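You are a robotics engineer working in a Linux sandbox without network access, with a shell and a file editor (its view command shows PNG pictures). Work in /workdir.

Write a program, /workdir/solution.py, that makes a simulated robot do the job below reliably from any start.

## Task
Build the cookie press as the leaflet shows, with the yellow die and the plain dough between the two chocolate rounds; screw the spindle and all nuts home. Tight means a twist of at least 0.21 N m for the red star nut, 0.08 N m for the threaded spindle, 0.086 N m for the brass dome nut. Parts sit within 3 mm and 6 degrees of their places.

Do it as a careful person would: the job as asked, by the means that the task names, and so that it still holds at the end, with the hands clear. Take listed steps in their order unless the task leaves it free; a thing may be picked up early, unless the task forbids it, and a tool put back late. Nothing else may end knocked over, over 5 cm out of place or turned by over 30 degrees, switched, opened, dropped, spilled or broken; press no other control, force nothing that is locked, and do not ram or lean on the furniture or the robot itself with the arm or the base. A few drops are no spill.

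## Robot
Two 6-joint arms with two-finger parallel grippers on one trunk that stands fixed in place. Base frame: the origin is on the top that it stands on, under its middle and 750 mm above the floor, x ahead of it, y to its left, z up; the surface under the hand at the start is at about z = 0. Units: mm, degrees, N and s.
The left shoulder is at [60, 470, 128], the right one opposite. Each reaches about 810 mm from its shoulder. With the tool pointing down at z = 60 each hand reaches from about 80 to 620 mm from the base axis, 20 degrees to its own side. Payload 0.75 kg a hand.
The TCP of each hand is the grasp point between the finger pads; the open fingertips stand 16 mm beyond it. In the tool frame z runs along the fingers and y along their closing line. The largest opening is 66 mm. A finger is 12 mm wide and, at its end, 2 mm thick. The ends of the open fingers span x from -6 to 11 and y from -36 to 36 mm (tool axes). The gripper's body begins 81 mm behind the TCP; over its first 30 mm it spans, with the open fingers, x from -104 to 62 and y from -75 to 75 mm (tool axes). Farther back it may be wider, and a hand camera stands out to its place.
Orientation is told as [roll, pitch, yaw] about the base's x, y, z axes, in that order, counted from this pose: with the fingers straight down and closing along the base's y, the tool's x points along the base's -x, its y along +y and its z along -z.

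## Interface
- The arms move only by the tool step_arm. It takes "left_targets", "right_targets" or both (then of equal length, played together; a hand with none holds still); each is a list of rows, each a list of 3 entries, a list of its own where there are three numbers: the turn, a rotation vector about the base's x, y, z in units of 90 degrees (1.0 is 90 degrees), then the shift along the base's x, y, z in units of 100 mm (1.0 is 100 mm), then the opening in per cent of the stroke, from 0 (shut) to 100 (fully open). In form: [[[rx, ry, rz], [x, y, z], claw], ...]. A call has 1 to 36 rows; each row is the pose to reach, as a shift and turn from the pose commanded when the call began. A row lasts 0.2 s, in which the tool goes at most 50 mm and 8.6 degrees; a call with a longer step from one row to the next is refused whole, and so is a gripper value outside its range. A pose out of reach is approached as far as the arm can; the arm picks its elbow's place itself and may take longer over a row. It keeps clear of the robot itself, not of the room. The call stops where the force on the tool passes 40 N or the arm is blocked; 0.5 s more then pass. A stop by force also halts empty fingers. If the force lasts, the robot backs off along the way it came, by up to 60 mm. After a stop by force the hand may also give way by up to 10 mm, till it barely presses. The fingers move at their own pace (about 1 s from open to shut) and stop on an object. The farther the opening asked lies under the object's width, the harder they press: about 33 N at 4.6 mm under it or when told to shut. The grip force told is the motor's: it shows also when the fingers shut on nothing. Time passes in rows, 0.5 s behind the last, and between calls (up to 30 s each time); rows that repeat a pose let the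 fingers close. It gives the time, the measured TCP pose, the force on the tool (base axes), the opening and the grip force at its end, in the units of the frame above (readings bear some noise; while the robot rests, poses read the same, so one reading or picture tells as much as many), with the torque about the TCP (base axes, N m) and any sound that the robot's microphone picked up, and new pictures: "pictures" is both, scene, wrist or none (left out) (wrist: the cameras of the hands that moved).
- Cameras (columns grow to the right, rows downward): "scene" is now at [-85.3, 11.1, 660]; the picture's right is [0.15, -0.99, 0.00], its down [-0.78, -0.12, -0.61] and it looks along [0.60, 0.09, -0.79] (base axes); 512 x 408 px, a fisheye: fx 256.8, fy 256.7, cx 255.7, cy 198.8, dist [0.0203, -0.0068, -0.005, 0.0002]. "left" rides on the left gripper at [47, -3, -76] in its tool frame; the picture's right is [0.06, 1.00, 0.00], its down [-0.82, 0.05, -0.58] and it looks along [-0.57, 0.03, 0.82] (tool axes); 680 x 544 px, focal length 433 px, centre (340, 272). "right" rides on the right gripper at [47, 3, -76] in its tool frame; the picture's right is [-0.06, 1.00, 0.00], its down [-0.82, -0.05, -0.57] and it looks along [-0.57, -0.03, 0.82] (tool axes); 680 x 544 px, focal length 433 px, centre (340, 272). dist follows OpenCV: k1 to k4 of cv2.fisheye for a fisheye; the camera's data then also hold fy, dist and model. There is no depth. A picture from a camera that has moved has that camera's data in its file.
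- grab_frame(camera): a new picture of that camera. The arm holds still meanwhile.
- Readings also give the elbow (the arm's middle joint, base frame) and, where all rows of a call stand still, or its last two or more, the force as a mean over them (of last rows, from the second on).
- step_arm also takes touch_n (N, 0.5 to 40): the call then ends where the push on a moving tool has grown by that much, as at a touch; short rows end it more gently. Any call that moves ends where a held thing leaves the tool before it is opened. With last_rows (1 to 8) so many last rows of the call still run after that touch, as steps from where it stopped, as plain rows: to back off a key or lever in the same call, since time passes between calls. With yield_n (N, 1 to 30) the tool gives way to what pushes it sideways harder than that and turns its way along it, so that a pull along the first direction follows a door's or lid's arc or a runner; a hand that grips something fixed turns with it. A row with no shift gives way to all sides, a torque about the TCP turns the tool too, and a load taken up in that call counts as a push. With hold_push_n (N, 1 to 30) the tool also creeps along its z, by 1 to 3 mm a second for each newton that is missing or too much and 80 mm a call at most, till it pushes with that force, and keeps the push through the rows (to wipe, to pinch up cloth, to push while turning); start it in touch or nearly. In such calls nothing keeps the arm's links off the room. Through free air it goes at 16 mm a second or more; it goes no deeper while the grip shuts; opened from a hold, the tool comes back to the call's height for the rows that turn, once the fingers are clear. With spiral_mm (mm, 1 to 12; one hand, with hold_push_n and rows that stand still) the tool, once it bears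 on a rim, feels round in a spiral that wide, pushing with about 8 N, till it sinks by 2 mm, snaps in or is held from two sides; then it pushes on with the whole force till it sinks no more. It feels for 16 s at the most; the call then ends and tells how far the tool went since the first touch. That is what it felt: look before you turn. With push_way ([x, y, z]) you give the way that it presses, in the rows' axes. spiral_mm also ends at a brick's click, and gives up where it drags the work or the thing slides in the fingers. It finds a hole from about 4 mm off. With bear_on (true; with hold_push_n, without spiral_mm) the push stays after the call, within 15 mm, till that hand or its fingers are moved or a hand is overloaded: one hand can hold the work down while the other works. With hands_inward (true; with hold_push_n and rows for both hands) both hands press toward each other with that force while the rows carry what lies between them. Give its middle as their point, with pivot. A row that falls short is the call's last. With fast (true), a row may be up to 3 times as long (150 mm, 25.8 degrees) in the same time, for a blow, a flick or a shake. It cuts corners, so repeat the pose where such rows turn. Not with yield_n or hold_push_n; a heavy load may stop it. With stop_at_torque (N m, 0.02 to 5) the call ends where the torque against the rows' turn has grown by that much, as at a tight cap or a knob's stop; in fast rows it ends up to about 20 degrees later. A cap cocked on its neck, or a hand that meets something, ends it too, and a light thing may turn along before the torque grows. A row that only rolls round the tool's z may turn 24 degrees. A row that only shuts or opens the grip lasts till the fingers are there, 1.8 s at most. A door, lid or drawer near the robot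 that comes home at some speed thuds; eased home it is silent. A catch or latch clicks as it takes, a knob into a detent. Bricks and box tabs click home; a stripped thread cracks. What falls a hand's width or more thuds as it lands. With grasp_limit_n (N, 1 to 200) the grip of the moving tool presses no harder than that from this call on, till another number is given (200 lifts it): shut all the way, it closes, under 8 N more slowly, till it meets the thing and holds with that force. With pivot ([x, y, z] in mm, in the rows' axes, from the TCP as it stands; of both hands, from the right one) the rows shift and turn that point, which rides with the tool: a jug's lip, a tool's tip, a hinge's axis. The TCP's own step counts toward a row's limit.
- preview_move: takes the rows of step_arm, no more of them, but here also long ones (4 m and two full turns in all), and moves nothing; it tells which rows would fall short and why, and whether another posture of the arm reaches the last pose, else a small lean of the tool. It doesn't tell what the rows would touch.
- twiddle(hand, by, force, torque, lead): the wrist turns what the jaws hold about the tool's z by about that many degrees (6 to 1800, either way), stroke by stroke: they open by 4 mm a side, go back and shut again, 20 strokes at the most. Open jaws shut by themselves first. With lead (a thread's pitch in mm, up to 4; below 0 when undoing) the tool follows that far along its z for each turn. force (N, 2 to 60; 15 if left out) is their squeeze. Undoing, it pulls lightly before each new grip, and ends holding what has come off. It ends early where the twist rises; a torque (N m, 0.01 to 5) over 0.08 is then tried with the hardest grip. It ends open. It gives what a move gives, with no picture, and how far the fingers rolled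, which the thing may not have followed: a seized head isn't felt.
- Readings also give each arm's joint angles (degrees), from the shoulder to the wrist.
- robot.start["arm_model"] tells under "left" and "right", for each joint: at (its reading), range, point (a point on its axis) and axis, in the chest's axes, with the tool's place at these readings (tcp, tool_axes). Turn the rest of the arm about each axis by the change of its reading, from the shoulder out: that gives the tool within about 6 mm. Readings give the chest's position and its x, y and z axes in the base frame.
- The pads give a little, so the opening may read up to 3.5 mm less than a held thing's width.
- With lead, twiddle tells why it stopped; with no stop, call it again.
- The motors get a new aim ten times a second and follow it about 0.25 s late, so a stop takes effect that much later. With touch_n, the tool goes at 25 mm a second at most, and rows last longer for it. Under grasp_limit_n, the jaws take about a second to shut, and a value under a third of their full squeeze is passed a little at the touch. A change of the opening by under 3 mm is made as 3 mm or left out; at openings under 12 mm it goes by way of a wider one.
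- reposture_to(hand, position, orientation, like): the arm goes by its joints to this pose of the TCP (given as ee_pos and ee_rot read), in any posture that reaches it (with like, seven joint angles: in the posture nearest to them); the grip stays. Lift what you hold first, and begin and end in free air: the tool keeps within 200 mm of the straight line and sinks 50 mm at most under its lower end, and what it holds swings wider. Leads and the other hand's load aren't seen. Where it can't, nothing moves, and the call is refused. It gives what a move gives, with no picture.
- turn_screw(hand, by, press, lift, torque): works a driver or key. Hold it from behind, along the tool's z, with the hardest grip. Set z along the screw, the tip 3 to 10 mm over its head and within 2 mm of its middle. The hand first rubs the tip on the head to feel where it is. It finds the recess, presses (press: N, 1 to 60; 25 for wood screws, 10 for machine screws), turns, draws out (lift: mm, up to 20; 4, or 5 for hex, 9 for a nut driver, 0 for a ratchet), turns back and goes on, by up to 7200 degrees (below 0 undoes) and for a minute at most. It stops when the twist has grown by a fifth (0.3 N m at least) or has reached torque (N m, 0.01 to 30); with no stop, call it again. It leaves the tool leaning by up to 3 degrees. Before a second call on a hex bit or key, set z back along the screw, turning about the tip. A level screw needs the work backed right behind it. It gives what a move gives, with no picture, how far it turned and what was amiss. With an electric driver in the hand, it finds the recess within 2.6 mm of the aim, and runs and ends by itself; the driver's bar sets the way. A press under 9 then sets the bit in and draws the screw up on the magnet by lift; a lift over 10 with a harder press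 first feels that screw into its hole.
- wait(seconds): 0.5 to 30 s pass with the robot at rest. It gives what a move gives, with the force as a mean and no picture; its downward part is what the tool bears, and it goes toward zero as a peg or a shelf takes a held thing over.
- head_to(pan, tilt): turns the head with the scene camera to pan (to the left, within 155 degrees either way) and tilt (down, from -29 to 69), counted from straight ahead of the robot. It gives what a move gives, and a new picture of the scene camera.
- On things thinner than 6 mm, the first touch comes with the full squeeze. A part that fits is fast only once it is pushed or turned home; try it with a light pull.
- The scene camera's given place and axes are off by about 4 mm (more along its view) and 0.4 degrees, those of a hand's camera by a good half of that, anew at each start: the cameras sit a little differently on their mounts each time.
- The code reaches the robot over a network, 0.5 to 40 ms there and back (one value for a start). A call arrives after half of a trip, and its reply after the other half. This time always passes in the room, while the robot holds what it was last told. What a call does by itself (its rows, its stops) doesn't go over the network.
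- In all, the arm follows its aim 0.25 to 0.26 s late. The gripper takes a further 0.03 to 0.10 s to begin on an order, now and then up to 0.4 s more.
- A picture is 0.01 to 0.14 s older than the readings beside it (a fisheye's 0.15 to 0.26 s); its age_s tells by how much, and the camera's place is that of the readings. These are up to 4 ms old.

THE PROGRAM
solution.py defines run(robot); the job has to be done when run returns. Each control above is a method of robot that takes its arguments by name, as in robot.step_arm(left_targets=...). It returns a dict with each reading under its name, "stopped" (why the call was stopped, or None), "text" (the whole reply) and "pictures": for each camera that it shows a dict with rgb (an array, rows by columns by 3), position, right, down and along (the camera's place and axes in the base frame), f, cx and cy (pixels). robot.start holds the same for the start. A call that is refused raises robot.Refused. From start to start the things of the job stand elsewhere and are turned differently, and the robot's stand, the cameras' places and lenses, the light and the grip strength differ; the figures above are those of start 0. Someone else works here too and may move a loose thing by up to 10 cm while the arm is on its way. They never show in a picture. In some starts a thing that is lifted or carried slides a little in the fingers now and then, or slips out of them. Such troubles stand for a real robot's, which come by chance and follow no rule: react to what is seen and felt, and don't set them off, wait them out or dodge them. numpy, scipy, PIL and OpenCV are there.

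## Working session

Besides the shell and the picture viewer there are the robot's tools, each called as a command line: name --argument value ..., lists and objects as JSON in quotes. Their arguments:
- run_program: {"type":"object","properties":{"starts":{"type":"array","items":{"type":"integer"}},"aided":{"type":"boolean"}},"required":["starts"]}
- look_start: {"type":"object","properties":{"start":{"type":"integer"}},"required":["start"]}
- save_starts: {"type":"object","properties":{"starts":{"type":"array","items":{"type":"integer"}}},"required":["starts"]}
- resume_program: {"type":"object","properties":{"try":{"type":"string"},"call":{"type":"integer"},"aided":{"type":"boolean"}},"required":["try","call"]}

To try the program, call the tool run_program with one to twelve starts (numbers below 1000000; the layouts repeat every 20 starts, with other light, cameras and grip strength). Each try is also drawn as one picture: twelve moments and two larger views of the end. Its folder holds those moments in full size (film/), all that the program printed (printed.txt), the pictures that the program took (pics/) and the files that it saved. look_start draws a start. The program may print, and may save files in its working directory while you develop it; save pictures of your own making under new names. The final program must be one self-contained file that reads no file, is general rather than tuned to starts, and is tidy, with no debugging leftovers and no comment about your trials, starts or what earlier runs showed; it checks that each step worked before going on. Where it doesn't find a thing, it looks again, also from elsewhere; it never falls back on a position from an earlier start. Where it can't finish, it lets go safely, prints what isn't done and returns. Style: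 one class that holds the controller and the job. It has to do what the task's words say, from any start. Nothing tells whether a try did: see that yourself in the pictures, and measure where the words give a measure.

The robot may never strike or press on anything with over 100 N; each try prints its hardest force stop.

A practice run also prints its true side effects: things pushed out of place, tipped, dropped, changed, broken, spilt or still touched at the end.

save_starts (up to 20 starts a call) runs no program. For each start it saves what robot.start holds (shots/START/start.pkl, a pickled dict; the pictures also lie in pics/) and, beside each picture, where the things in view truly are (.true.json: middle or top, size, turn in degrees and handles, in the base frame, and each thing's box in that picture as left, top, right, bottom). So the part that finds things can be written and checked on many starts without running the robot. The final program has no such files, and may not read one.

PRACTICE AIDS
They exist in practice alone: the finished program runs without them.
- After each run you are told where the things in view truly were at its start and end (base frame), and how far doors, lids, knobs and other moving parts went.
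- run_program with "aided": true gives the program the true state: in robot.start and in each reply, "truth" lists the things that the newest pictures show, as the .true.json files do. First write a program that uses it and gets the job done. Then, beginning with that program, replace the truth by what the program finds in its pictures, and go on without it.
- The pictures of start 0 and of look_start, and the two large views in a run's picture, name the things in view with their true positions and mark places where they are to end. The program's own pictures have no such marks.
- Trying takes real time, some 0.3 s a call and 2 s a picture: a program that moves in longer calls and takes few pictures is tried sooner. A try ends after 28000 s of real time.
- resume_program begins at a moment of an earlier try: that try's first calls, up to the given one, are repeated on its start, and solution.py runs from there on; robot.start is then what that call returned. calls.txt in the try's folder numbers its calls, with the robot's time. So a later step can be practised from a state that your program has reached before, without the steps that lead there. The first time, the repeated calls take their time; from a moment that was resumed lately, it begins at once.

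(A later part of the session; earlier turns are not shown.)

View /workdir/v/scenes0.png

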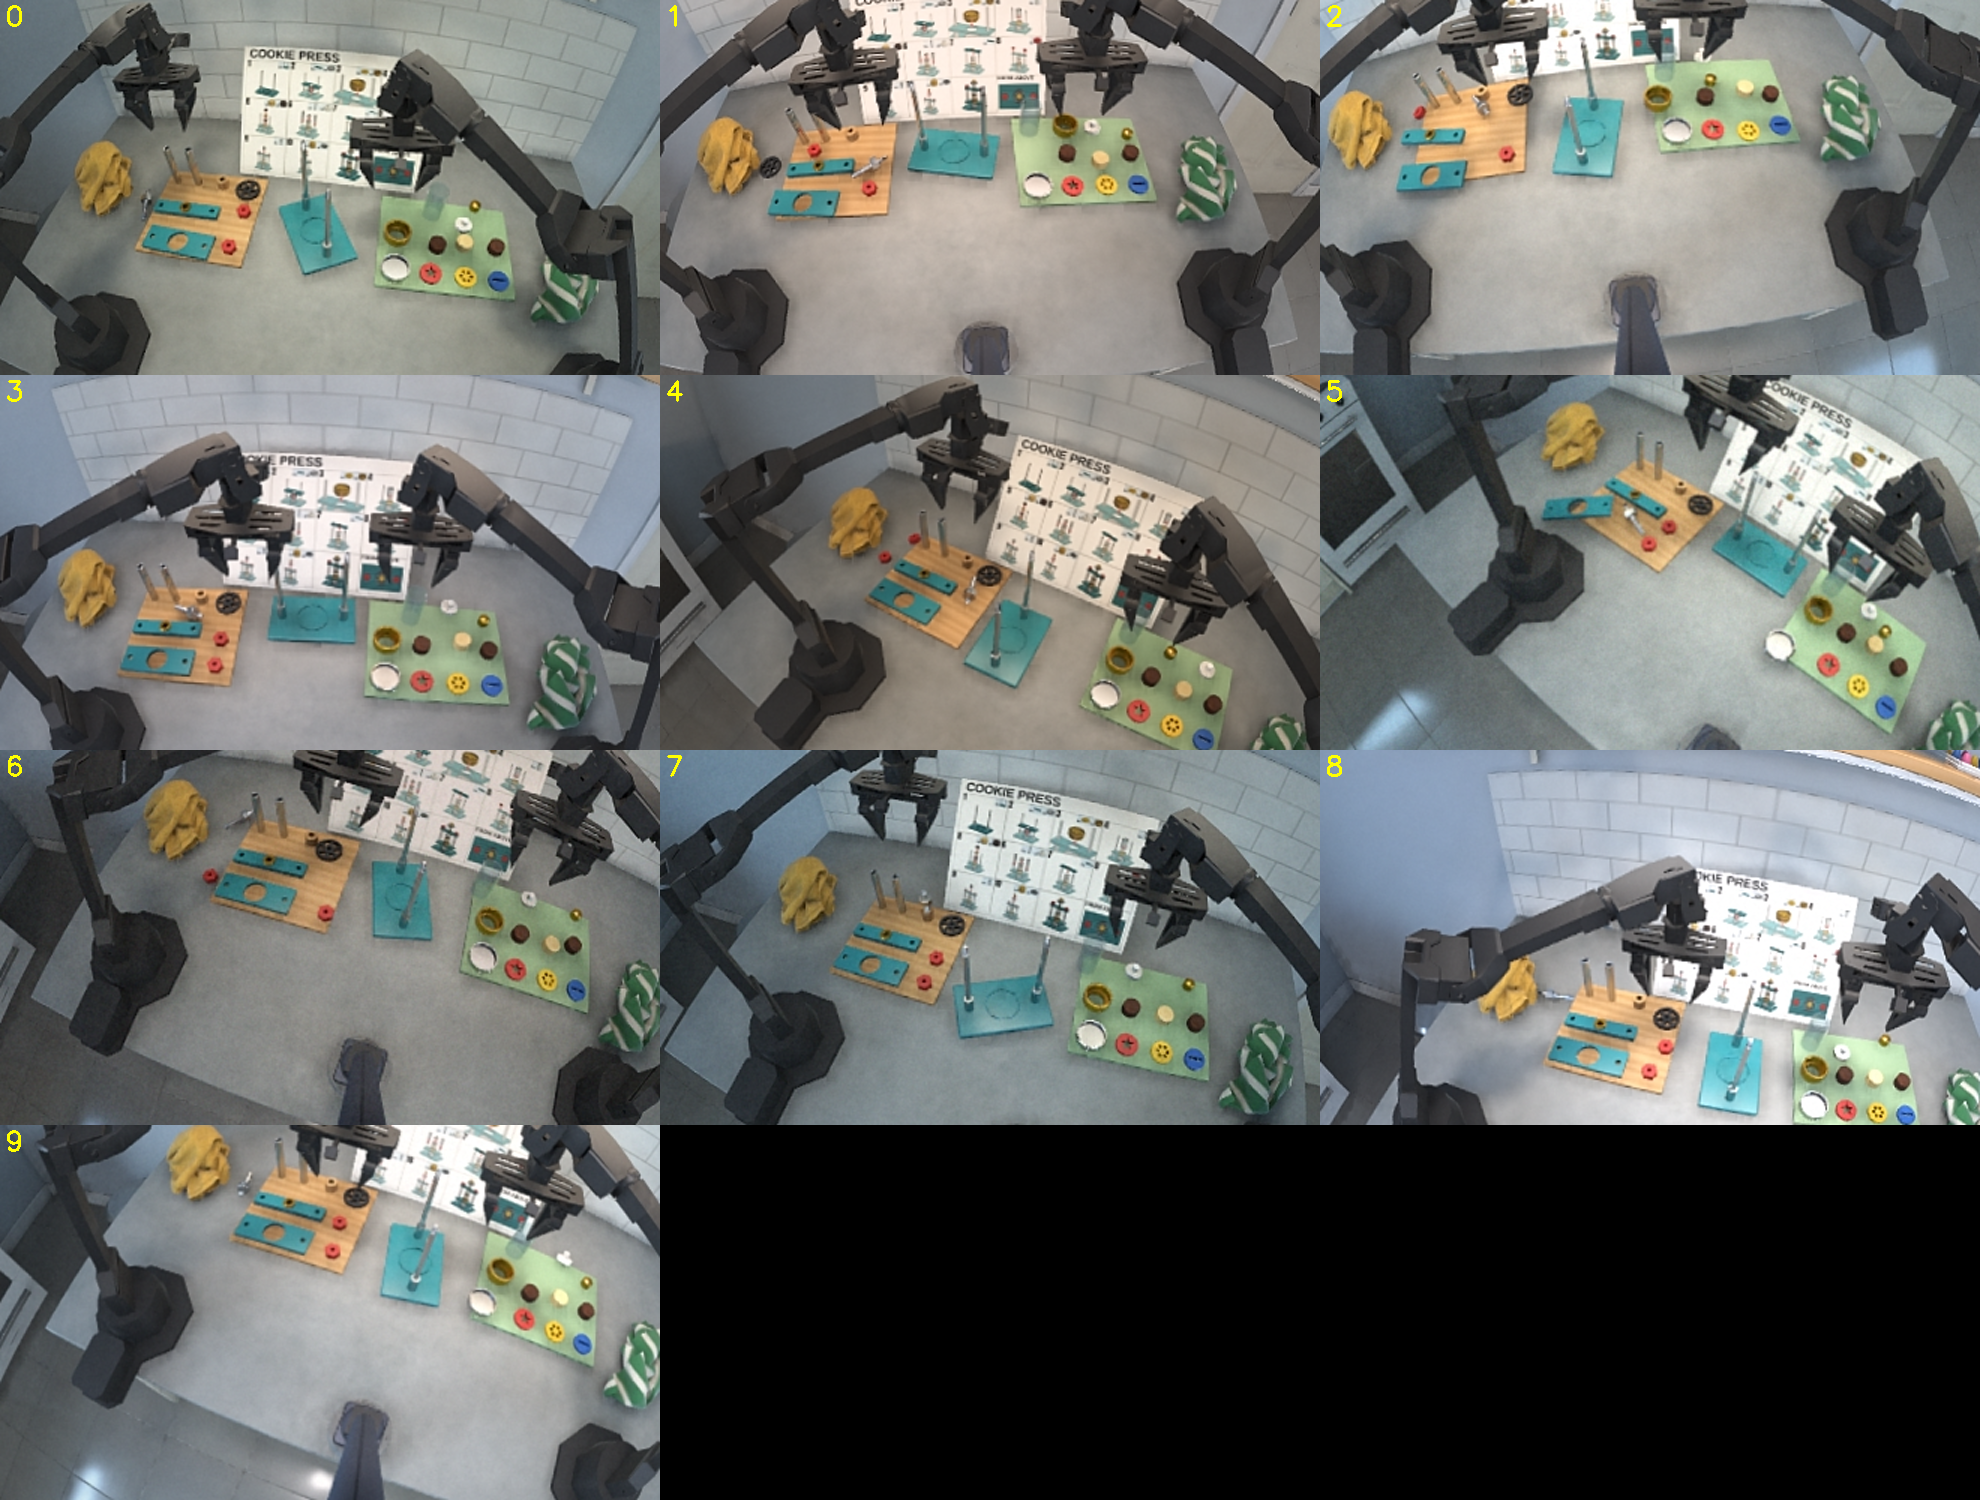

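View /workdir/v/scenes1.png

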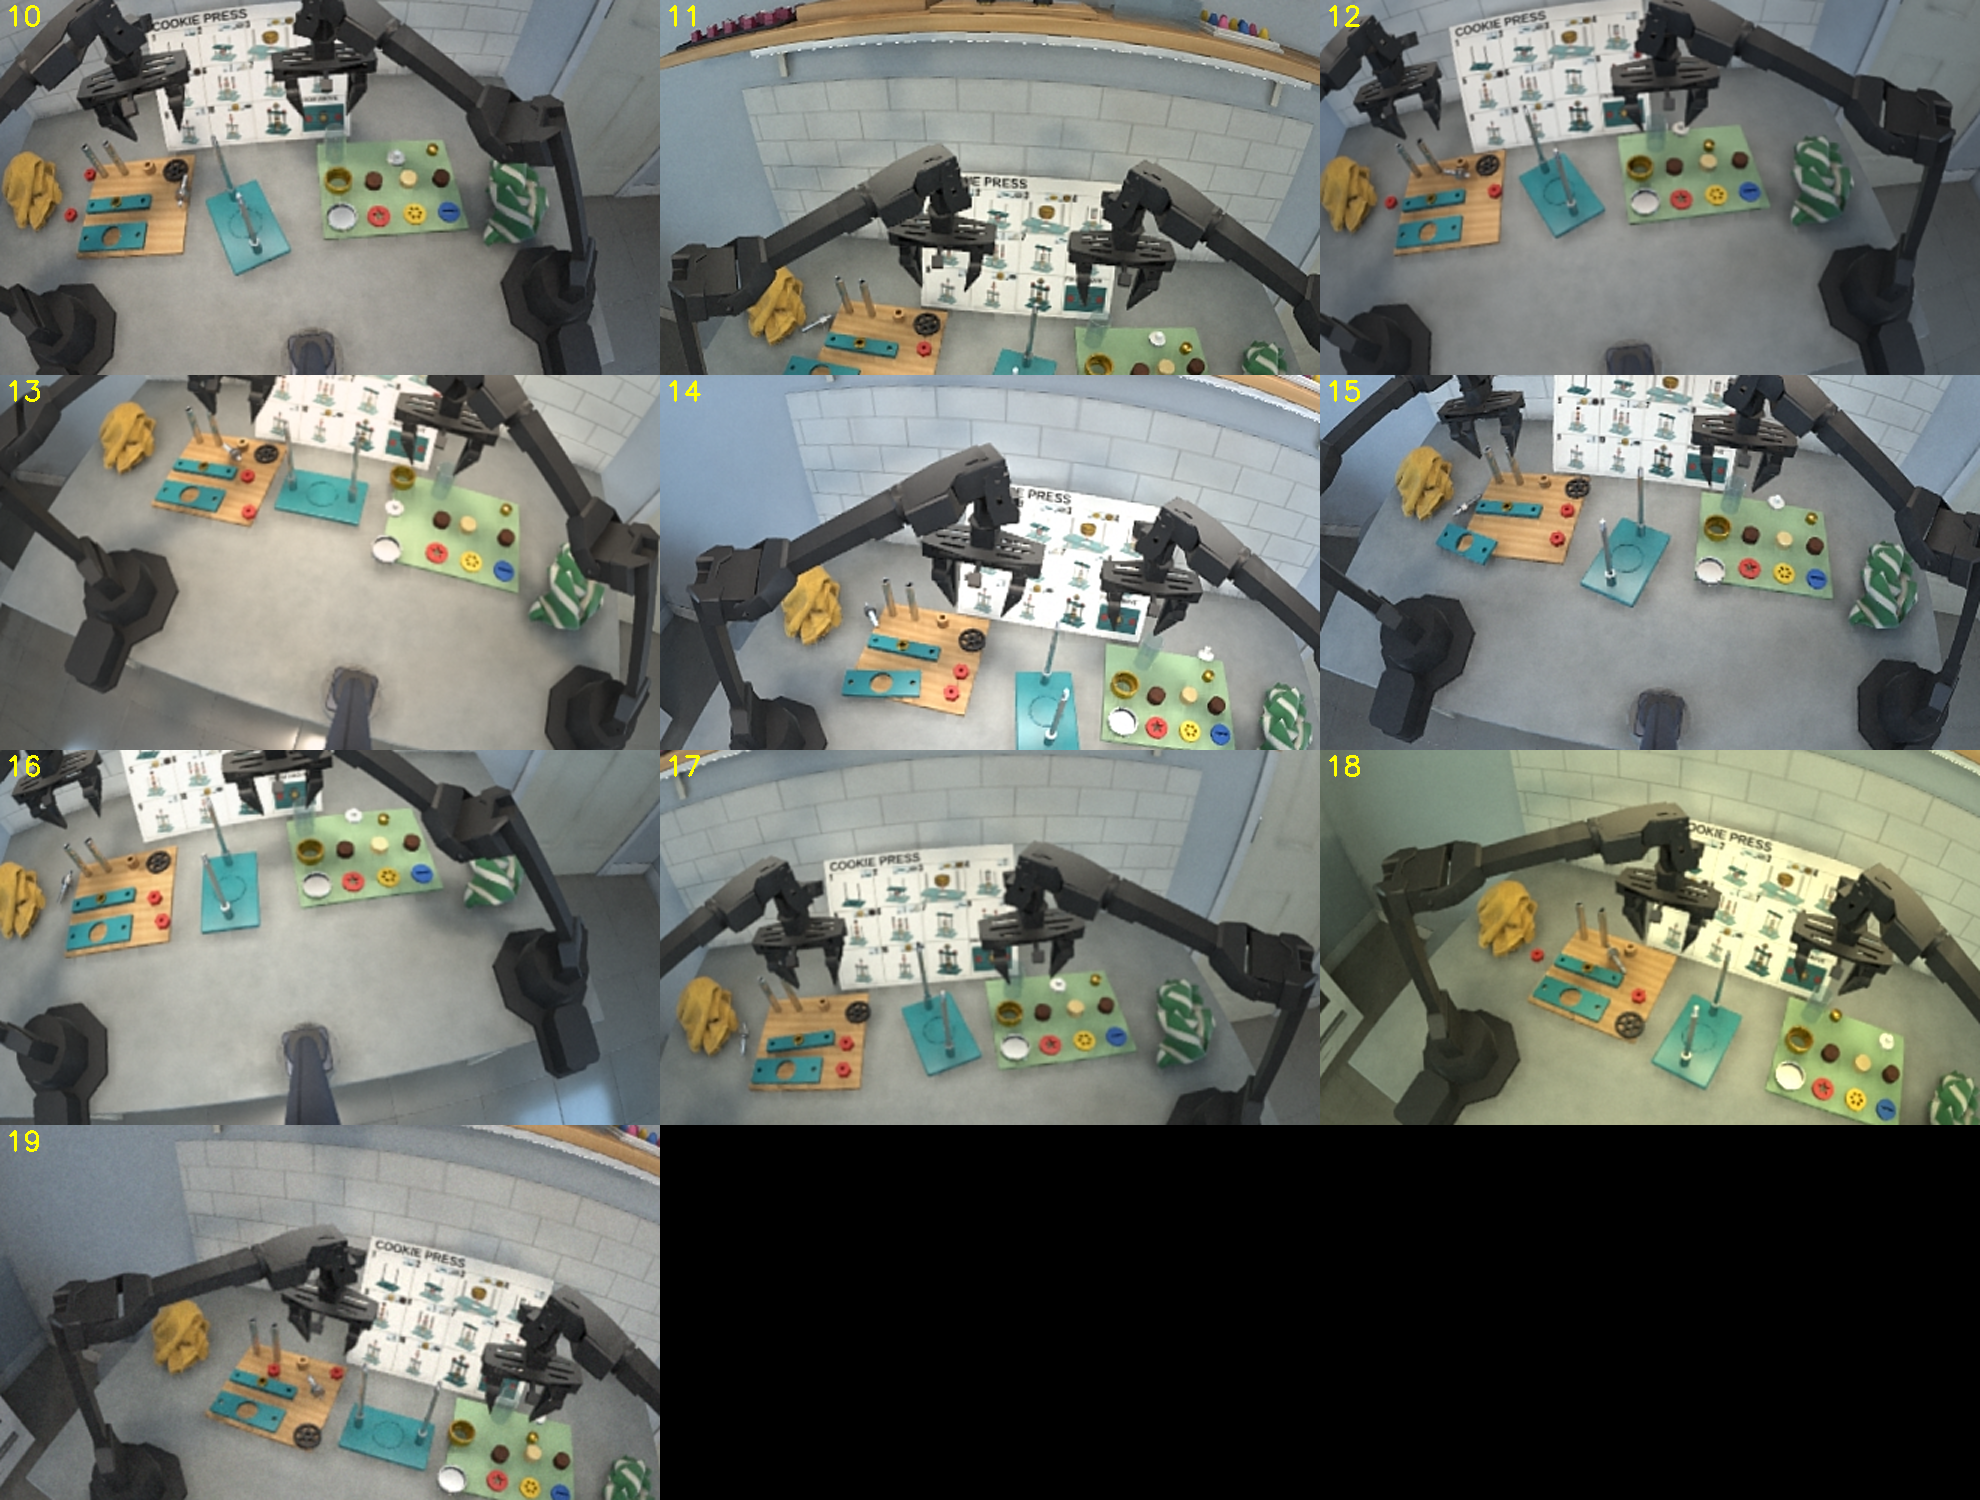

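```bash
cd /workdir; python3 -c "
import json,collections
T=collections.defaultdict(list)
for s in range(20):
    seen=set()
    for c in ['scene','left','right']:
        for t in json.load(open(f'shots/{s}/pics/000_{c}.true.json'))['things']:
            k=(t['name'],tuple(t['centre']))
            if k in seen: continue
            seen.add(k)
            T[t['name']].append((s,t))
for n,l in T.items():
    print(n, set(k for s,t in l for k in t))
    print('   sizes',collections.Counter(tuple(t['size']) for s,t in l))
    print('   ',' | '.join('%d:%d,%d,%d y%d t%s'%(s,*t['centre'],t['yaw'],t['tilt']) for s,t in l))
"
```

```text
cookie press base {'foot_top_z', 'centre', 'name', 'yaw', 'tilt', 'size', 'box'}
   sizes Counter({(180.0, 115.0, 202.0): 20})
    0:383,96,101 y-152 t0 | 1:418,47,101 y-101 t0 | 2:337,51,101 y-12 t0 | 3:395,88,101 y94 t0 | 4:293,198,101 y-179 t0 | 5:395,142,101 y-91 t0 | 6:347,13,101 y15 t0 | 7:266,104,101 y117 t0 | 8:357,-47,101 y-179 t0 | 9:355,6,101 y9 t0 | 10:268,108,101 y-159 t0 | 11:277,-17,101 y-12 t0 | 12:373,103,101 y26 t0 | 13:389,160,101 y-88 t0 | 14:263,-20,101 y-169 t0 | 15:303,105,101 y163 t0 | 16:347,104,101 y177 t0 | 17:380,30,101 y18 t0 | 18:283,69,101 y173 t0 | 19:361,47,101 y-91 t0
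drip dish {'foot_top_z', 'centre', 'name', 'yaw', 'tilt', 'size', 'box'}
   sizes Counter({(58.0, 58.0, 16.0): 20})
    0:311,-70,18 y-90 t0 | 1:317,-117,18 y-90 t0 | 2:317,-117,18 y-90 t0 | 3:267,-67,18 y-90 t0 | 4:267,-17,18 y-90 t0 | 5:238,9,18 y180 t0 | 6:267,-167,18 y-90 t0 | 7:250,-73,18 y-87 t0 | 8:304,-215,18 y-88 t0 | 9:314,-144,18 y-120 t0 | 10:261,-77,18 y-91 t0 | 11:247,-149,18 y93 t0 | 12:317,-67,18 y-90 t0 | 13:288,3,18 y4 t0 | 14:261,-168,18 y-90 t0 | 15:295,-60,18 y42 t0 | 16:317,-67,18 y-90 t0 | 17:317,-117,18 y-90 t0 | 18:263,-119,18 y-91 t0 | 19:293,-96,18 y-77 t0
cradle plate {'foot_top_z', 'centre', 'name', 'yaw', 'tilt', 'size', 'box'}
   sizes Counter({(158.0, 58.0, 10.0): 20})
    0:307,380,15 y87 t0 | 1:307,366,15 y85 t0 | 2:292,382,15 y84 t0 | 3:245,389,15 y-85 t0 | 4:265,442,15 y-90 t0 | 5:242,525,14 y127 t6 | 6:265,292,15 y-90 t0 | 7:265,392,15 y-90 t0 | 8:315,242,15 y-90 t0 | 9:315,292,15 y-90 t0 | 10:260,395,15 y-91 t0 | 11:251,371,15 y90 t0 | 12:315,392,15 y-90 t0 | 13:315,442,15 y-90 t0 | 14:249,306,15 y104 t0 | 15:293,464,15 y-106 t8 | 16:305,392,15 y-93 t0 | 17:302,352,15 y-90 t0 | 18:265,342,15 y-90 t0 | 19:315,342,15 y-90 t0
brass die cup {'foot_top_z', 'centre', 'name', 'yaw', 'tilt', 'size', 'box'}
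   sizes Counter({(56.0, 56.0, 30.0): 20})
    0:389,-71,25 y-90 t0 | 1:468,-196,25 y168 t0 | 2:394,-91,25 y92 t0 | 3:345,-67,25 y-90 t0 | 4:345,-17,25 y-90 t0 | 5:345,-17,25 y-90 t0 | 6:345,-167,25 y-90 t0 | 7:328,-69,25 y-87 t0 | 8:382,-212,25 y-88 t0 | 9:395,-167,25 y-90 t0 | 10:339,-78,25 y-91 t0 | 11:332,-171,25 y-89 t0 | 12:395,-67,25 y-90 t0 | 13:472,5,25 y-94 t0 | 14:339,-168,25 y-90 t0 | 15:395,-67,25 y-90 t0 | 16:395,-67,25 y-90 t0 | 17:395,-117,25 y-90 t0 | 18:341,-120,25 y-91 t0 | 19:399,-98,25 y-93 t0
yellow flower die {'foot_top_z', 'centre', 'name', 'yaw', 'tilt', 'size', 'box'}
   sizes Counter({(45.0, 45.0, 9.0): 20})
    0:310,-214,15 y-90 t0 | 1:317,-261,15 y-90 t0 | 2:307,-260,15 y-168 t0 | 3:267,-211,15 y-90 t0 | 4:267,-161,15 y-90 t0 | 5:267,-161,15 y-90 t0 | 6:267,-311,15 y-90 t0 | 7:257,-217,15 y-87 t0 | 8:309,-359,15 y-88 t0 | 9:317,-311,15 y-90 t0 | 10:258,-221,15 y-91 t0 | 11:257,-317,15 y-89 t0 | 12:317,-211,15 y-90 t0 | 13:314,-167,15 y-89 t0 | 14:260,-312,15 y-90 t0 | 15:317,-211,15 y-90 t0 | 16:317,-211,15 y-90 t0 | 17:317,-261,15 y-90 t0 | 18:261,-263,15 y-91 t0 | 19:317,-261,15 y-90 t0
clear press barrel {'foot_top_z', 'centre', 'name', 'yaw', 'tilt', 'size', 'box'}
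   sizes Counter({(45.0, 45.0, 80.0): 20})
    0:466,-147,50 y-128 t0 | 1:473,-117,50 y-90 t0 | 2:473,-117,50 y-90 t0 | 3:421,-119,50 y112 t0 | 4:423,-17,50 y-90 t0 | 5:423,-17,50 y-90 t0 | 6:426,-143,50 y-154 t0 | 7:410,-36,50 y133 t0 | 8:460,-209,50 y-88 t0 | 9:478,-196,50 y166 t0 | 10:417,-80,50 y-91 t0 | 11:410,-169,50 y-89 t0 | 12:468,-112,50 y-7 t0 | 13:472,-82,50 y12 t0 | 14:414,-215,50 y41 t0 | 15:474,-94,50 y179 t0 | 16:473,-67,50 y-90 t0 | 17:467,-137,50 y14 t0 | 18:423,-139,50 y-90 t0 | 19:482,-184,50 y13 t0
chocolate dough round {'foot_top_z', 'centre', 'name', 'yaw', 'tilt', 'size', 'box'}
   sizes Counter({(36.0, 36.0, 22.0): 40})
    0:376,-156,21 y-68 t0 | 0:387,-287,21 y-90 t0 | 1:395,-189,21 y-90 t0 | 1:395,-333,21 y-90 t0 | 2:395,-189,21 y-90 t0 | 2:395,-333,21 y-90 t0 | 3:345,-139,21 y-90 t0 | 3:345,-283,21 y-90 t0 | 4:345,-89,21 y-90 t0 | 4:345,-233,21 y-90 t0 | 5:345,-89,21 y-90 t0 | 5:354,-221,21 y83 t0 | 6:345,-239,21 y-90 t0 | 6:365,-367,21 y66 t0 | 7:331,-141,21 y-87 t0 | 7:338,-285,21 y-87 t0 | 8:385,-284,21 y-88 t0 | 8:390,-428,21 y-88 t0 | 9:378,-241,21 y-117 t0 | 9:395,-383,21 y-90 t0 | 10:337,-150,21 y-91 t0 | 10:335,-294,21 y-91 t0 | 11:327,-258,21 y3 t0 | 11:337,-387,21 y-89 t0 | 12:395,-139,21 y-90 t0 | 12:395,-283,21 y-90 t0 | 13:391,-94,21 y-89 t0 | 13:393,-238,21 y-89 t0 | 14:328,-238,21 y-53 t0 | 14:322,-378,21 y-154 t0 | 15:395,-139,21 y-90 t0 | 15:395,-283,21 y-90 t0 | 16:395,-139,21 y-90 t0 | 16:395,-283,21 y-90 t0 | 17:395,-189,21 y-90 t0 | 17:395,-333,21 y-90 t0 | 18:340,-192,21 y-91 t0 | 18:338,-336,21 y-91 t0 | 19:376,-188,21 y108 t0 | 19:395,-333,21 y-90 t0
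plain dough round {'foot_top_z', 'centre', 'name', 'yaw', 'tilt', 'size', 'box'}
   sizes Counter({(36.0, 36.0, 22.0): 20})
    0:388,-215,21 y-90 t0 | 1:376,-258,21 y110 t0 | 2:411,-279,21 y-113 t0 | 3:362,-226,21 y25 t0 | 4:345,-161,21 y-90 t0 | 5:360,-152,21 y89 t0 | 6:345,-311,21 y-90 t0 | 7:335,-213,21 y-87 t0 | 8:387,-356,21 y-88 t0 | 9:395,-311,21 y-90 t0 | 10:336,-222,21 y-91 t0 | 11:335,-315,21 y-89 t0 | 12:395,-211,21 y-90 t0 | 13:395,-150,21 y-6 t0 | 14:338,-312,21 y-90 t0 | 15:395,-211,21 y-90 t0 | 16:395,-211,21 y-90 t0 | 17:395,-261,21 y-90 t0 | 18:339,-264,21 y-91 t0 | 19:395,-261,21 y-90 t0
white piston {'foot_top_z', 'centre', 'name', 'yaw', 'tilt', 'size', 'box'}
   sizes Counter({(38.0, 38.0, 26.0): 20})
    0:441,-218,23 y93 t0 | 1:473,-261,23 y-90 t0 | 2:523,-210,19 y-64 t23 | 3:454,-207,23 y-69 t0 | 4:422,-204,23 y-179 t0 | 5:426,-112,23 y-83 t0 | 6:443,-255,23 y177 t0 | 7:425,-139,23 y15 t0 | 8:446,-283,23 y31 t0 | 9:518,-322,20 y-143 t34 | 10:396,-209,23 y53 t0 | 11:413,-313,23 y-89 t0 | 12:503,-174,23 y-171 t0 | 13:392,6,23 y113 t0 | 14:460,-374,20 y48 t33 | 15:503,-200,23 y49 t0 | 16:491,-178,23 y34 t0 | 17:469,-241,23 y126 t0 | 18:416,-322,23 y-55 t0 | 19:504,-278,23 y135 t0
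spacer tube {'foot_top_z', 'centre', 'name', 'yaw', 'tilt', 'size', 'box'}
   sizes Counter({(18.0, 18.0, 110.0): 40})
    0:480,450,65 y-90 t0 | 0:480,395,65 y-90 t0 | 1:480,400,65 y-90 t0 | 1:480,345,65 y-90 t0 | 2:480,400,65 y-90 t0 | 2:480,345,65 y-90 t0 | 3:405,460,65 y-85 t0 | 3:409,405,65 y-85 t0 | 4:430,500,65 y-90 t0 | 4:430,445,65 y-90 t0 | 5:430,500,65 y-90 t0 | 5:430,445,65 y-90 t0 | 6:430,350,65 y-90 t0 | 6:430,295,65 y-90 t0 | 7:430,450,65 y-90 t0 | 7:430,395,65 y-90 t0 | 8:480,300,65 y-90 t0 | 8:480,245,65 y-90 t0 | 9:480,350,65 y-90 t0 | 9:480,295,65 y-90 t0 | 10:426,450,65 y-91 t0 | 10:425,395,65 y-91 t0 | 11:424,367,65 y-90 t0 | 11:424,312,65 y-90 t0 | 12:480,450,65 y-90 t0 | 12:480,395,65 y-90 t0 | 13:480,500,65 y-90 t0 | 13:480,445,65 y-90 t0 | 14:430,350,65 y-90 t0 | 14:430,295,65 y-90 t0 | 15:480,450,65 y-90 t0 | 15:480,395,65 y-90 t0 | 16:473,442,65 y-93 t0 | 16:470,387,65 y-93 t0 | 17:468,409,65 y-90 t0 | 17:467,354,65 y-90 t0 | 18:430,400,65 y-90 t0 | 18:430,345,65 y-90 t0 | 19:480,400,65 y-90 t0 | 19:480,345,65 y-90 t0
press bridge {'foot_top_z', 'centre', 'name', 'yaw', 'tilt', 'size', 'box'}
   sizes Counter({(158.0, 32.0, 20.0): 20})
    0:393,392,20 y-90 t0 | 1:393,342,20 y-90 t0 | 2:389,393,20 y79 t0 | 3:323,395,20 y-85 t0 | 4:343,442,20 y-90 t0 | 5:343,442,20 y-90 t0 | 6:343,292,20 y-90 t0 | 7:343,392,20 y-90 t0 | 8:393,242,20 y-90 t0 | 9:393,292,20 y-90 t0 | 10:338,393,20 y-91 t0 | 11:337,309,20 y-90 t0 | 12:393,392,20 y-90 t0 | 13:393,442,20 y-90 t0 | 14:343,292,20 y-90 t0 | 15:393,392,20 y-90 t0 | 16:383,388,20 y-93 t0 | 17:371,332,20 y95 t0 | 18:343,342,20 y-90 t0 | 19:393,342,20 y-90 t0
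black hand grip {'foot_top_z', 'centre', 'name', 'yaw', 'tilt', 'size', 'box'}
   sizes Counter({(58.0, 58.0, 12.0): 20})
    0:470,267,16 y-90 t0 | 1:419,484,6 y83 t0 | 2:462,194,16 y151 t0 | 3:410,277,16 y-85 t0 | 4:420,317,16 y-90 t0 | 5:420,317,16 y-90 t0 | 6:414,186,16 y-59 t0 | 7:420,267,16 y-90 t0 | 8:452,111,16 y-11 t0 | 9:470,167,16 y-90 t0 | 10:413,267,16 y-91 t0 | 11:415,184,16 y-90 t0 | 12:470,267,16 y-90 t0 | 13:470,317,16 y-90 t0 | 14:396,155,16 y32 t0 | 15:472,249,16 y-113 t0 | 16:454,259,16 y-93 t0 | 17:443,208,16 y-17 t0 | 18:255,203,16 y100 t0 | 19:302,199,16 y-107 t0
red star nut {'foot_top_z', 'centre', 'name', 'yaw', 'tilt', 'size', 'box'}
   sizes Counter({(32.0, 28.0, 17.0): 40})
    0:310,263,19 y-90 t0 | 0:404,257,19 y-146 t0 | 1:329,219,19 y54 t0 | 1:442,365,19 y-87 t0 | 2:310,213,19 y-90 t0 | 2:470,443,11 y85 t20 | 3:250,260,19 y-85 t0 | 3:312,265,19 y-85 t0 | 4:351,569,9 y-177 t0 | 4:438,542,11 y-149 t20 | 5:258,333,19 y-173 t0 | 5:320,329,19 y132 t0 | 6:259,142,19 y-115 t0 | 6:280,404,9 y120 t0 | 7:260,263,19 y-90 t0 | 7:322,263,19 y-90 t0 | 8:310,113,19 y-90 t0 | 8:375,96,19 y-22 t0 | 9:310,163,19 y-90 t0 | 9:383,175,19 y-34 t0 | 10:328,523,9 y147 t0 | 10:436,496,9 y-17 t0 | 11:255,179,19 y-90 t0 | 11:349,175,19 y-2 t0 | 12:414,517,9 y146 t0 | 12:391,241,19 y-169 t0 | 13:299,290,19 y7 t0 | 13:390,330,19 y12 t0 | 14:260,163,19 y-90 t0 | 14:311,157,19 y-86 t0 | 15:324,253,19 y-59 t0 | 15:400,252,19 y-123 t0 | 16:296,241,19 y-31 t0 | 16:356,260,19 y-93 t0 | 17:297,223,19 y-90 t0 | 17:359,223,19 y-90 t0 | 18:340,476,9 y-94 t0 | 18:322,213,19 y-90 t0 | 19:438,335,19 y82 t0 | 19:478,197,19 y24 t0
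```

look_start --start 7

```text
time_s: 0.0
left_ee_pos: [363.1, 314.8, 290.9]
left_ee_rot: [0.6, 0.9, 0.0]
left_ft_force: [0.8, 0.7, 0.7]
left_ft_torque: [-0.03, 0.01, -0.01]
left_gripper_width: 66.0
left_finger_force: 0.1
left_joint angles: [27.2, -1.7, 0.0, 80.0, -0.1, 102.8, 27.1]
left_elbow: [105.0, 447.1, 429.9]
right_ee_pos: [339.3, -92.2, 221.8]
right_ee_rot: [-1.0, 0.8, 0.5]
right_ft_force: [-0.3, -0.2, -0.1]
right_ft_torque: [-0.03, 0.0, 0.01]
right_gripper_width: 66.0
right_finger_force: 0.0
right_joint angles: [53.5, 24.3, 0.0, 57.2, 0.1, 99.8, 53.0]
right_elbow: [165.9, -327.0, 377.0]
chest position: [0.0, 0.1, 128.2]
chest axes: [[1.0, 0.0, 0.0], [0.0, 1.0, 0.0], [0.0, 0.0, 1.0]]
head pan, tilt: [18.5, 56.0]
pictures: runs/002_start7/pics/000_scene.png, runs/002_start7/pics/000_right.png, runs/002_start7/pics/000_left.png
```

View /workdir/runs/002_start7/pics/000_left.png

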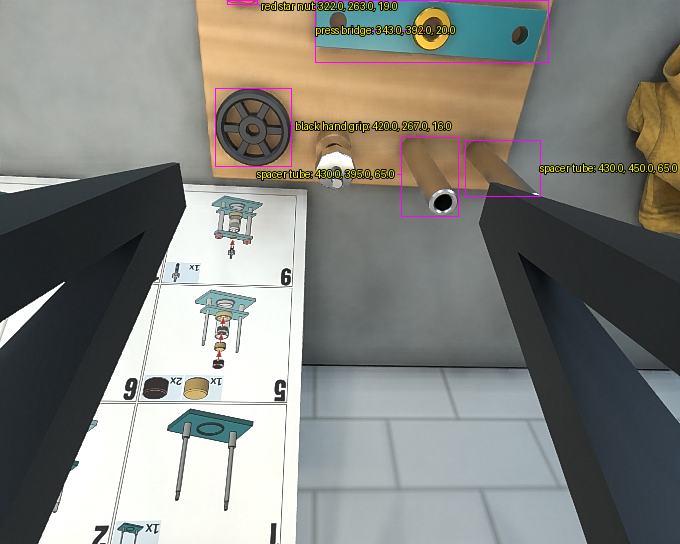

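```bash
cd /workdir; mkdir -p exp; cat > exp/base.py <<'EOF'
import numpy as np, cv2, pickle
from scipy.spatial.transform import Rotation as Rot
R0=np.diag([-1.,1,-1])
def rpy(r,p,y): return Rot.from_euler('xyz',[r,p,y],degrees=True).as_matrix()@R0
class B:
    def __init__(s,robot):
        s.r=robot; s.last=robot.start; s.log=[]
        s.p={h:np.array(s.last[h+'_ee_pos'],float) for h in('left','right')}
        s.R={h:rpy(*s.last[h+'_ee_rot']) for h in('left','right')}
        s.c={h:100. for h in('left','right')}
    def rows(s,h,p,R,c=None,v=40,w=8):
        c=s.c[h] if c is None else c
        d=np.array(p,float)-s.p[h]; rv=Rot.from_matrix(R@s.R[h].T).as_rotvec(degrees=True)
        n=int(max(1,np.ceil(np.linalg.norm(d)/v),np.ceil(np.linalg.norm(rv)/w)))
        return [[list(rv*k/n/90),list(d*k/n/100),c] for k in range(1,n+1)]
    def go(s,h,p=None,R=None,c=None,v=40,w=8,hold=0,**k):
        p=s.p[h] if p is None else p
        R=s.R[h] if R is None else R
        rows=s.rows(h,p,R,c,v,w); rows+=[rows[-1]]*hold
        s.last=s.r.step_arm(**{h+'_targets':rows},**k)
        s.p[h]=np.array(p,float); s.R[h]=R; s.c[h]=rows[-1][2]
        L=s.last
        print(h,'cmd',np.round(p,1),np.round(Rot.from_matrix(R@R0).as_euler('xyz',degrees=True),1),'got',L[h+'_ee_pos'],L[h+'_ee_rot'],'F',L[h+'_ft_force'],'q',L[h+'_joint angles'],'w',L[h+'_gripper_width'],L['stopped'],L['time_s'])
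        s.log.append(dict(L,cmd=(h,s.p[h].copy(),R.copy())))
        return L
    def save(s): pickle.dump(s.log,open('log.pkl','wb'))
EOF
cat exp/base.py > solution.py; cat >> solution.py <<'EOF'
def run(robot):
    b=B(robot)
    print(dir(robot))
    print(robot.start.get('truth'))
    b.go('right',[400,-41,300])
    for y in (-40,60,160):
        for x,z,pt in ((500,200,-5),(560,270,-5)):
            L=b.go('right',[x,y,z+30],rpy(0,pt,0),pictures='wrist',hold=2)
    print(L['text']); print(L.keys()); print(L.get('truth'))
    b.go('right',[400,-100,300],rpy(0,0,0))
    for p in ([380,-150,120],[450,-200,140],[330,-200,100],[330,-100,100]):
        L=b.go('right',p,rpy(0,0,0),pictures='wrist',hold=2)
    for p in ([430,480,160],[430,300,150],[350,300,100],[350,400,100],[380,510,80]):
        L=b.go('left',p,rpy(0,0,0),pictures='wrist',hold=2)
    print(L['text']); print(L.get('truth'))
    L=robot.grab_frame(camera='left'); print(L.keys(),L['text'])
    b.save()
EOF
```

```text
(no output)
```

run_program --starts '[0]' --aided true

```text
start 0: the program ran to its end; ended at 22 s after 18 calls; force stops 2, the hardest at 101 N; side effects: none; picture: runs/003_start0/film.png
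truly, at the start (base frame, mm): cookie press base middle [383.0, 96.0, 101.0], turned -152.0 degrees; drip dish middle [311.0, -70.0, 18.0], turned -90.0 degrees; cradle plate middle [307.0, 380.0, 15.0], turned 87.0 degrees; brass die cup middle [389.0, -71.0, 25.0], turned -90.0 degrees; yellow flower die middle [310.0, -214.0, 15.0], turned -90.0 degrees; clear press barrel middle [466.0, -147.0, 50.0], turned -128.0 degrees; chocolate dough round middle [376.0, -156.0, 21.0], turned -68.0 degrees; plain dough round middle [388.0, -215.0, 21.0], turned -90.0 degrees; chocolate dough round middle [387.0, -287.0, 21.0], turned -90.0 degrees; white piston middle [441.0, -218.0, 23.0], turned 93.0 degrees; spacer tube middle [480.0, 450.0, 65.0], turned -90.0 degrees; spacer tube middle [480.0, 395.0, 65.0], turned -90.0 degrees; press bridge middle [393.0, 392.0, 20.0], turned -90.0 degrees; black hand grip middle [470.0, 267.0, 16.0], turned -90.0 degrees; red star nut middle [310.0, 263.0, 19.0], turned -90.0 degrees; red star nut middle [404.0, 257.0, 19.0], turned -146.0 degrees
truly, at the end (base frame, mm): cookie press base middle [383.0, 96.0, 101.0], turned -152.0 degrees; drip dish middle [311.0, -70.0, 18.0], turned -90.0 degrees; cradle plate middle [307.0, 380.0, 15.0], turned 87.0 degrees; brass die cup middle [389.0, -71.0, 25.0], turned -90.0 degrees; yellow flower die middle [310.0, -214.0, 15.0], turned -90.0 degrees; clear press barrel middle [466.0, -147.0, 50.0], turned -128.0 degrees; chocolate dough round middle [376.0, -156.0, 21.0], turned -68.0 degrees; plain dough round middle [388.0, -215.0, 21.0], turned -90.0 degrees; chocolate dough round middle [387.0, -287.0, 21.0], turned -90.0 degrees; white piston middle [441.0, -218.0, 23.0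], turned 93.0 degrees; spacer tube middle [480.0, 450.0, 65.0], turned -90.0 degrees; spacer tube middle [480.0, 395.0, 65.0], turned -90.0 degrees; press bridge middle [393.0, 392.0, 20.0], turned -90.0 degrees; black hand grip middle [470.0, 267.0, 16.0], turned -90.0 degrees; red star nut middle [310.0, 263.0, 19.0], turned -90.0 degrees; red star nut middle [404.0, 257.0, 19.0], turned -146.0 degrees
ion: [-0.1, -0.1, 127.9]
chest axes: [[1.0, 0.0, 0.0], [0.0, 1.0, 0.0], [0.0, 0.0, 1.0]]
head pan, tilt: [8.5, 52.3]
stops so far: 2, the hardest at 101 N
[{'name': 'cookie press base', 'centre': [383.0, 96.0, 101.0], 'size': [180.0, 115.0, 202.0], 'yaw': -152.0, 'tilt': 0, 'foot_top_z': [0.0, 202.0]}, {'name': 'drip dish', 'centre': [311.0, -70.0, 18.0], 'size': [58.0, 58.0, 16.0], 'yaw': -90.0, 'tilt': 0, 'foot_top_z': [10.0, 26.0]}, {'name': 'cradle plate', 'centre': [307.0, 380.0, 15.0], 'size': [158.0, 58.0, 10.0], 'yaw': 87.0, 'tilt': 0, 'foot_top_z': [10.0, 20.0]}, {'name': 'brass die cup', 'centre': [389.0, -71.0, 25.0], 'size': [56.0, 56.0, 30.0], 'yaw': -90.0, 'tilt': 0, 'foot_top_z': [10.0, 40.0]}, {'name': 'yellow flower die', 'centre': [310.0, -214.0, 15.0], 'size': [45.0, 45.0, 9.0], 'yaw': -90.0, 'tilt': 0, 'foot_top_z': [10.0, 19.0]}, {'name': 'clear press barrel', 'centre': [466.0, -147.0, 50.0], 'size': [45.0, 45.0, 80.0], 'yaw': -128.0, 'tilt': 0, 'foot_top_z': [10.0, 90.0]}, {'name': 'chocolate dough round', 'centre': [376.0, -156.0, 21.0], 'size': [36.0, 36.0, 22.0], 'yaw': -68.0, 'tilt': 0, 'foot_top_z': [10.0, 32.0]}, {'name': 'plain dough round', 'centre': [388.0, -215.0, 21.0], 'size': [36.0, 36.0, 22.0], 'yaw': -90.0, 'tilt': 0, 'foot_top_z': [10.0, 32.0]}, {'name': 'chocolate dough round', 'centre': [387.0, -287.0, 21.0], 'size': [36.0, 36.0,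 22.0], 'yaw': -90.0, 'tilt': 0, 'foot_top_z': [10.0, 32.0]}, {'name': 'white piston', 'centre': [441.0, -218.0, 23.0], 'size': [38.0, 38.0, 26.0], 'yaw': 93.0, 'tilt': 0, 'foot_top_z': [10.0, 36.0]}, {'name': 'spacer tube', 'centre': [480.0, 450.0, 65.0], 'size': [18.0, 18.0, 110.0], 'yaw': -90.0, 'tilt': 0, 'foot_top_z': [10.0, 120.0]}, {'name': 'spacer tube', 'centre': [480.0, 395.0, 65.0], 'size': [18.0, 18.0, 110.0], 'yaw': -90.0, 'tilt': 0, 'foot_top_z': [10.0, 120.0]}, {'name': 'press bridge', 'centre': [393.0, 392.0, 20.0], 'size': [158.0, 32.0, 20.0], 'yaw': -90.0, 'tilt': 0, 'foot_top_z': [10.0, 30.0]}, {'name': 'black hand grip', 'centre': [470.0, 267.0, 16.0], 'size': [58.0, 58.0, 12.0], 'yaw': -90.0, 'tilt': 0, 'foot_top_z': [10.0, 22.0]}, {'name': 'red star nut', 'centre': [310.0, 263.0, 19.0], 'size': [32.0, 28.0, 17.0], 'yaw': -90.0, 'tilt': 0, 'foot_top_z': [10.0, 27.0]}, {'name': 'red star nut', 'centre': [404.0, 257.0, 19.0], 'size': [32.0, 28.0, 17.0], 'yaw': -146.0, 'tilt': 0, 'foot_top_z': [10.0, 27.0]}]
dict_keys(['stopped', 'text', 'taken', 'truth', 'pictures']) taken
```

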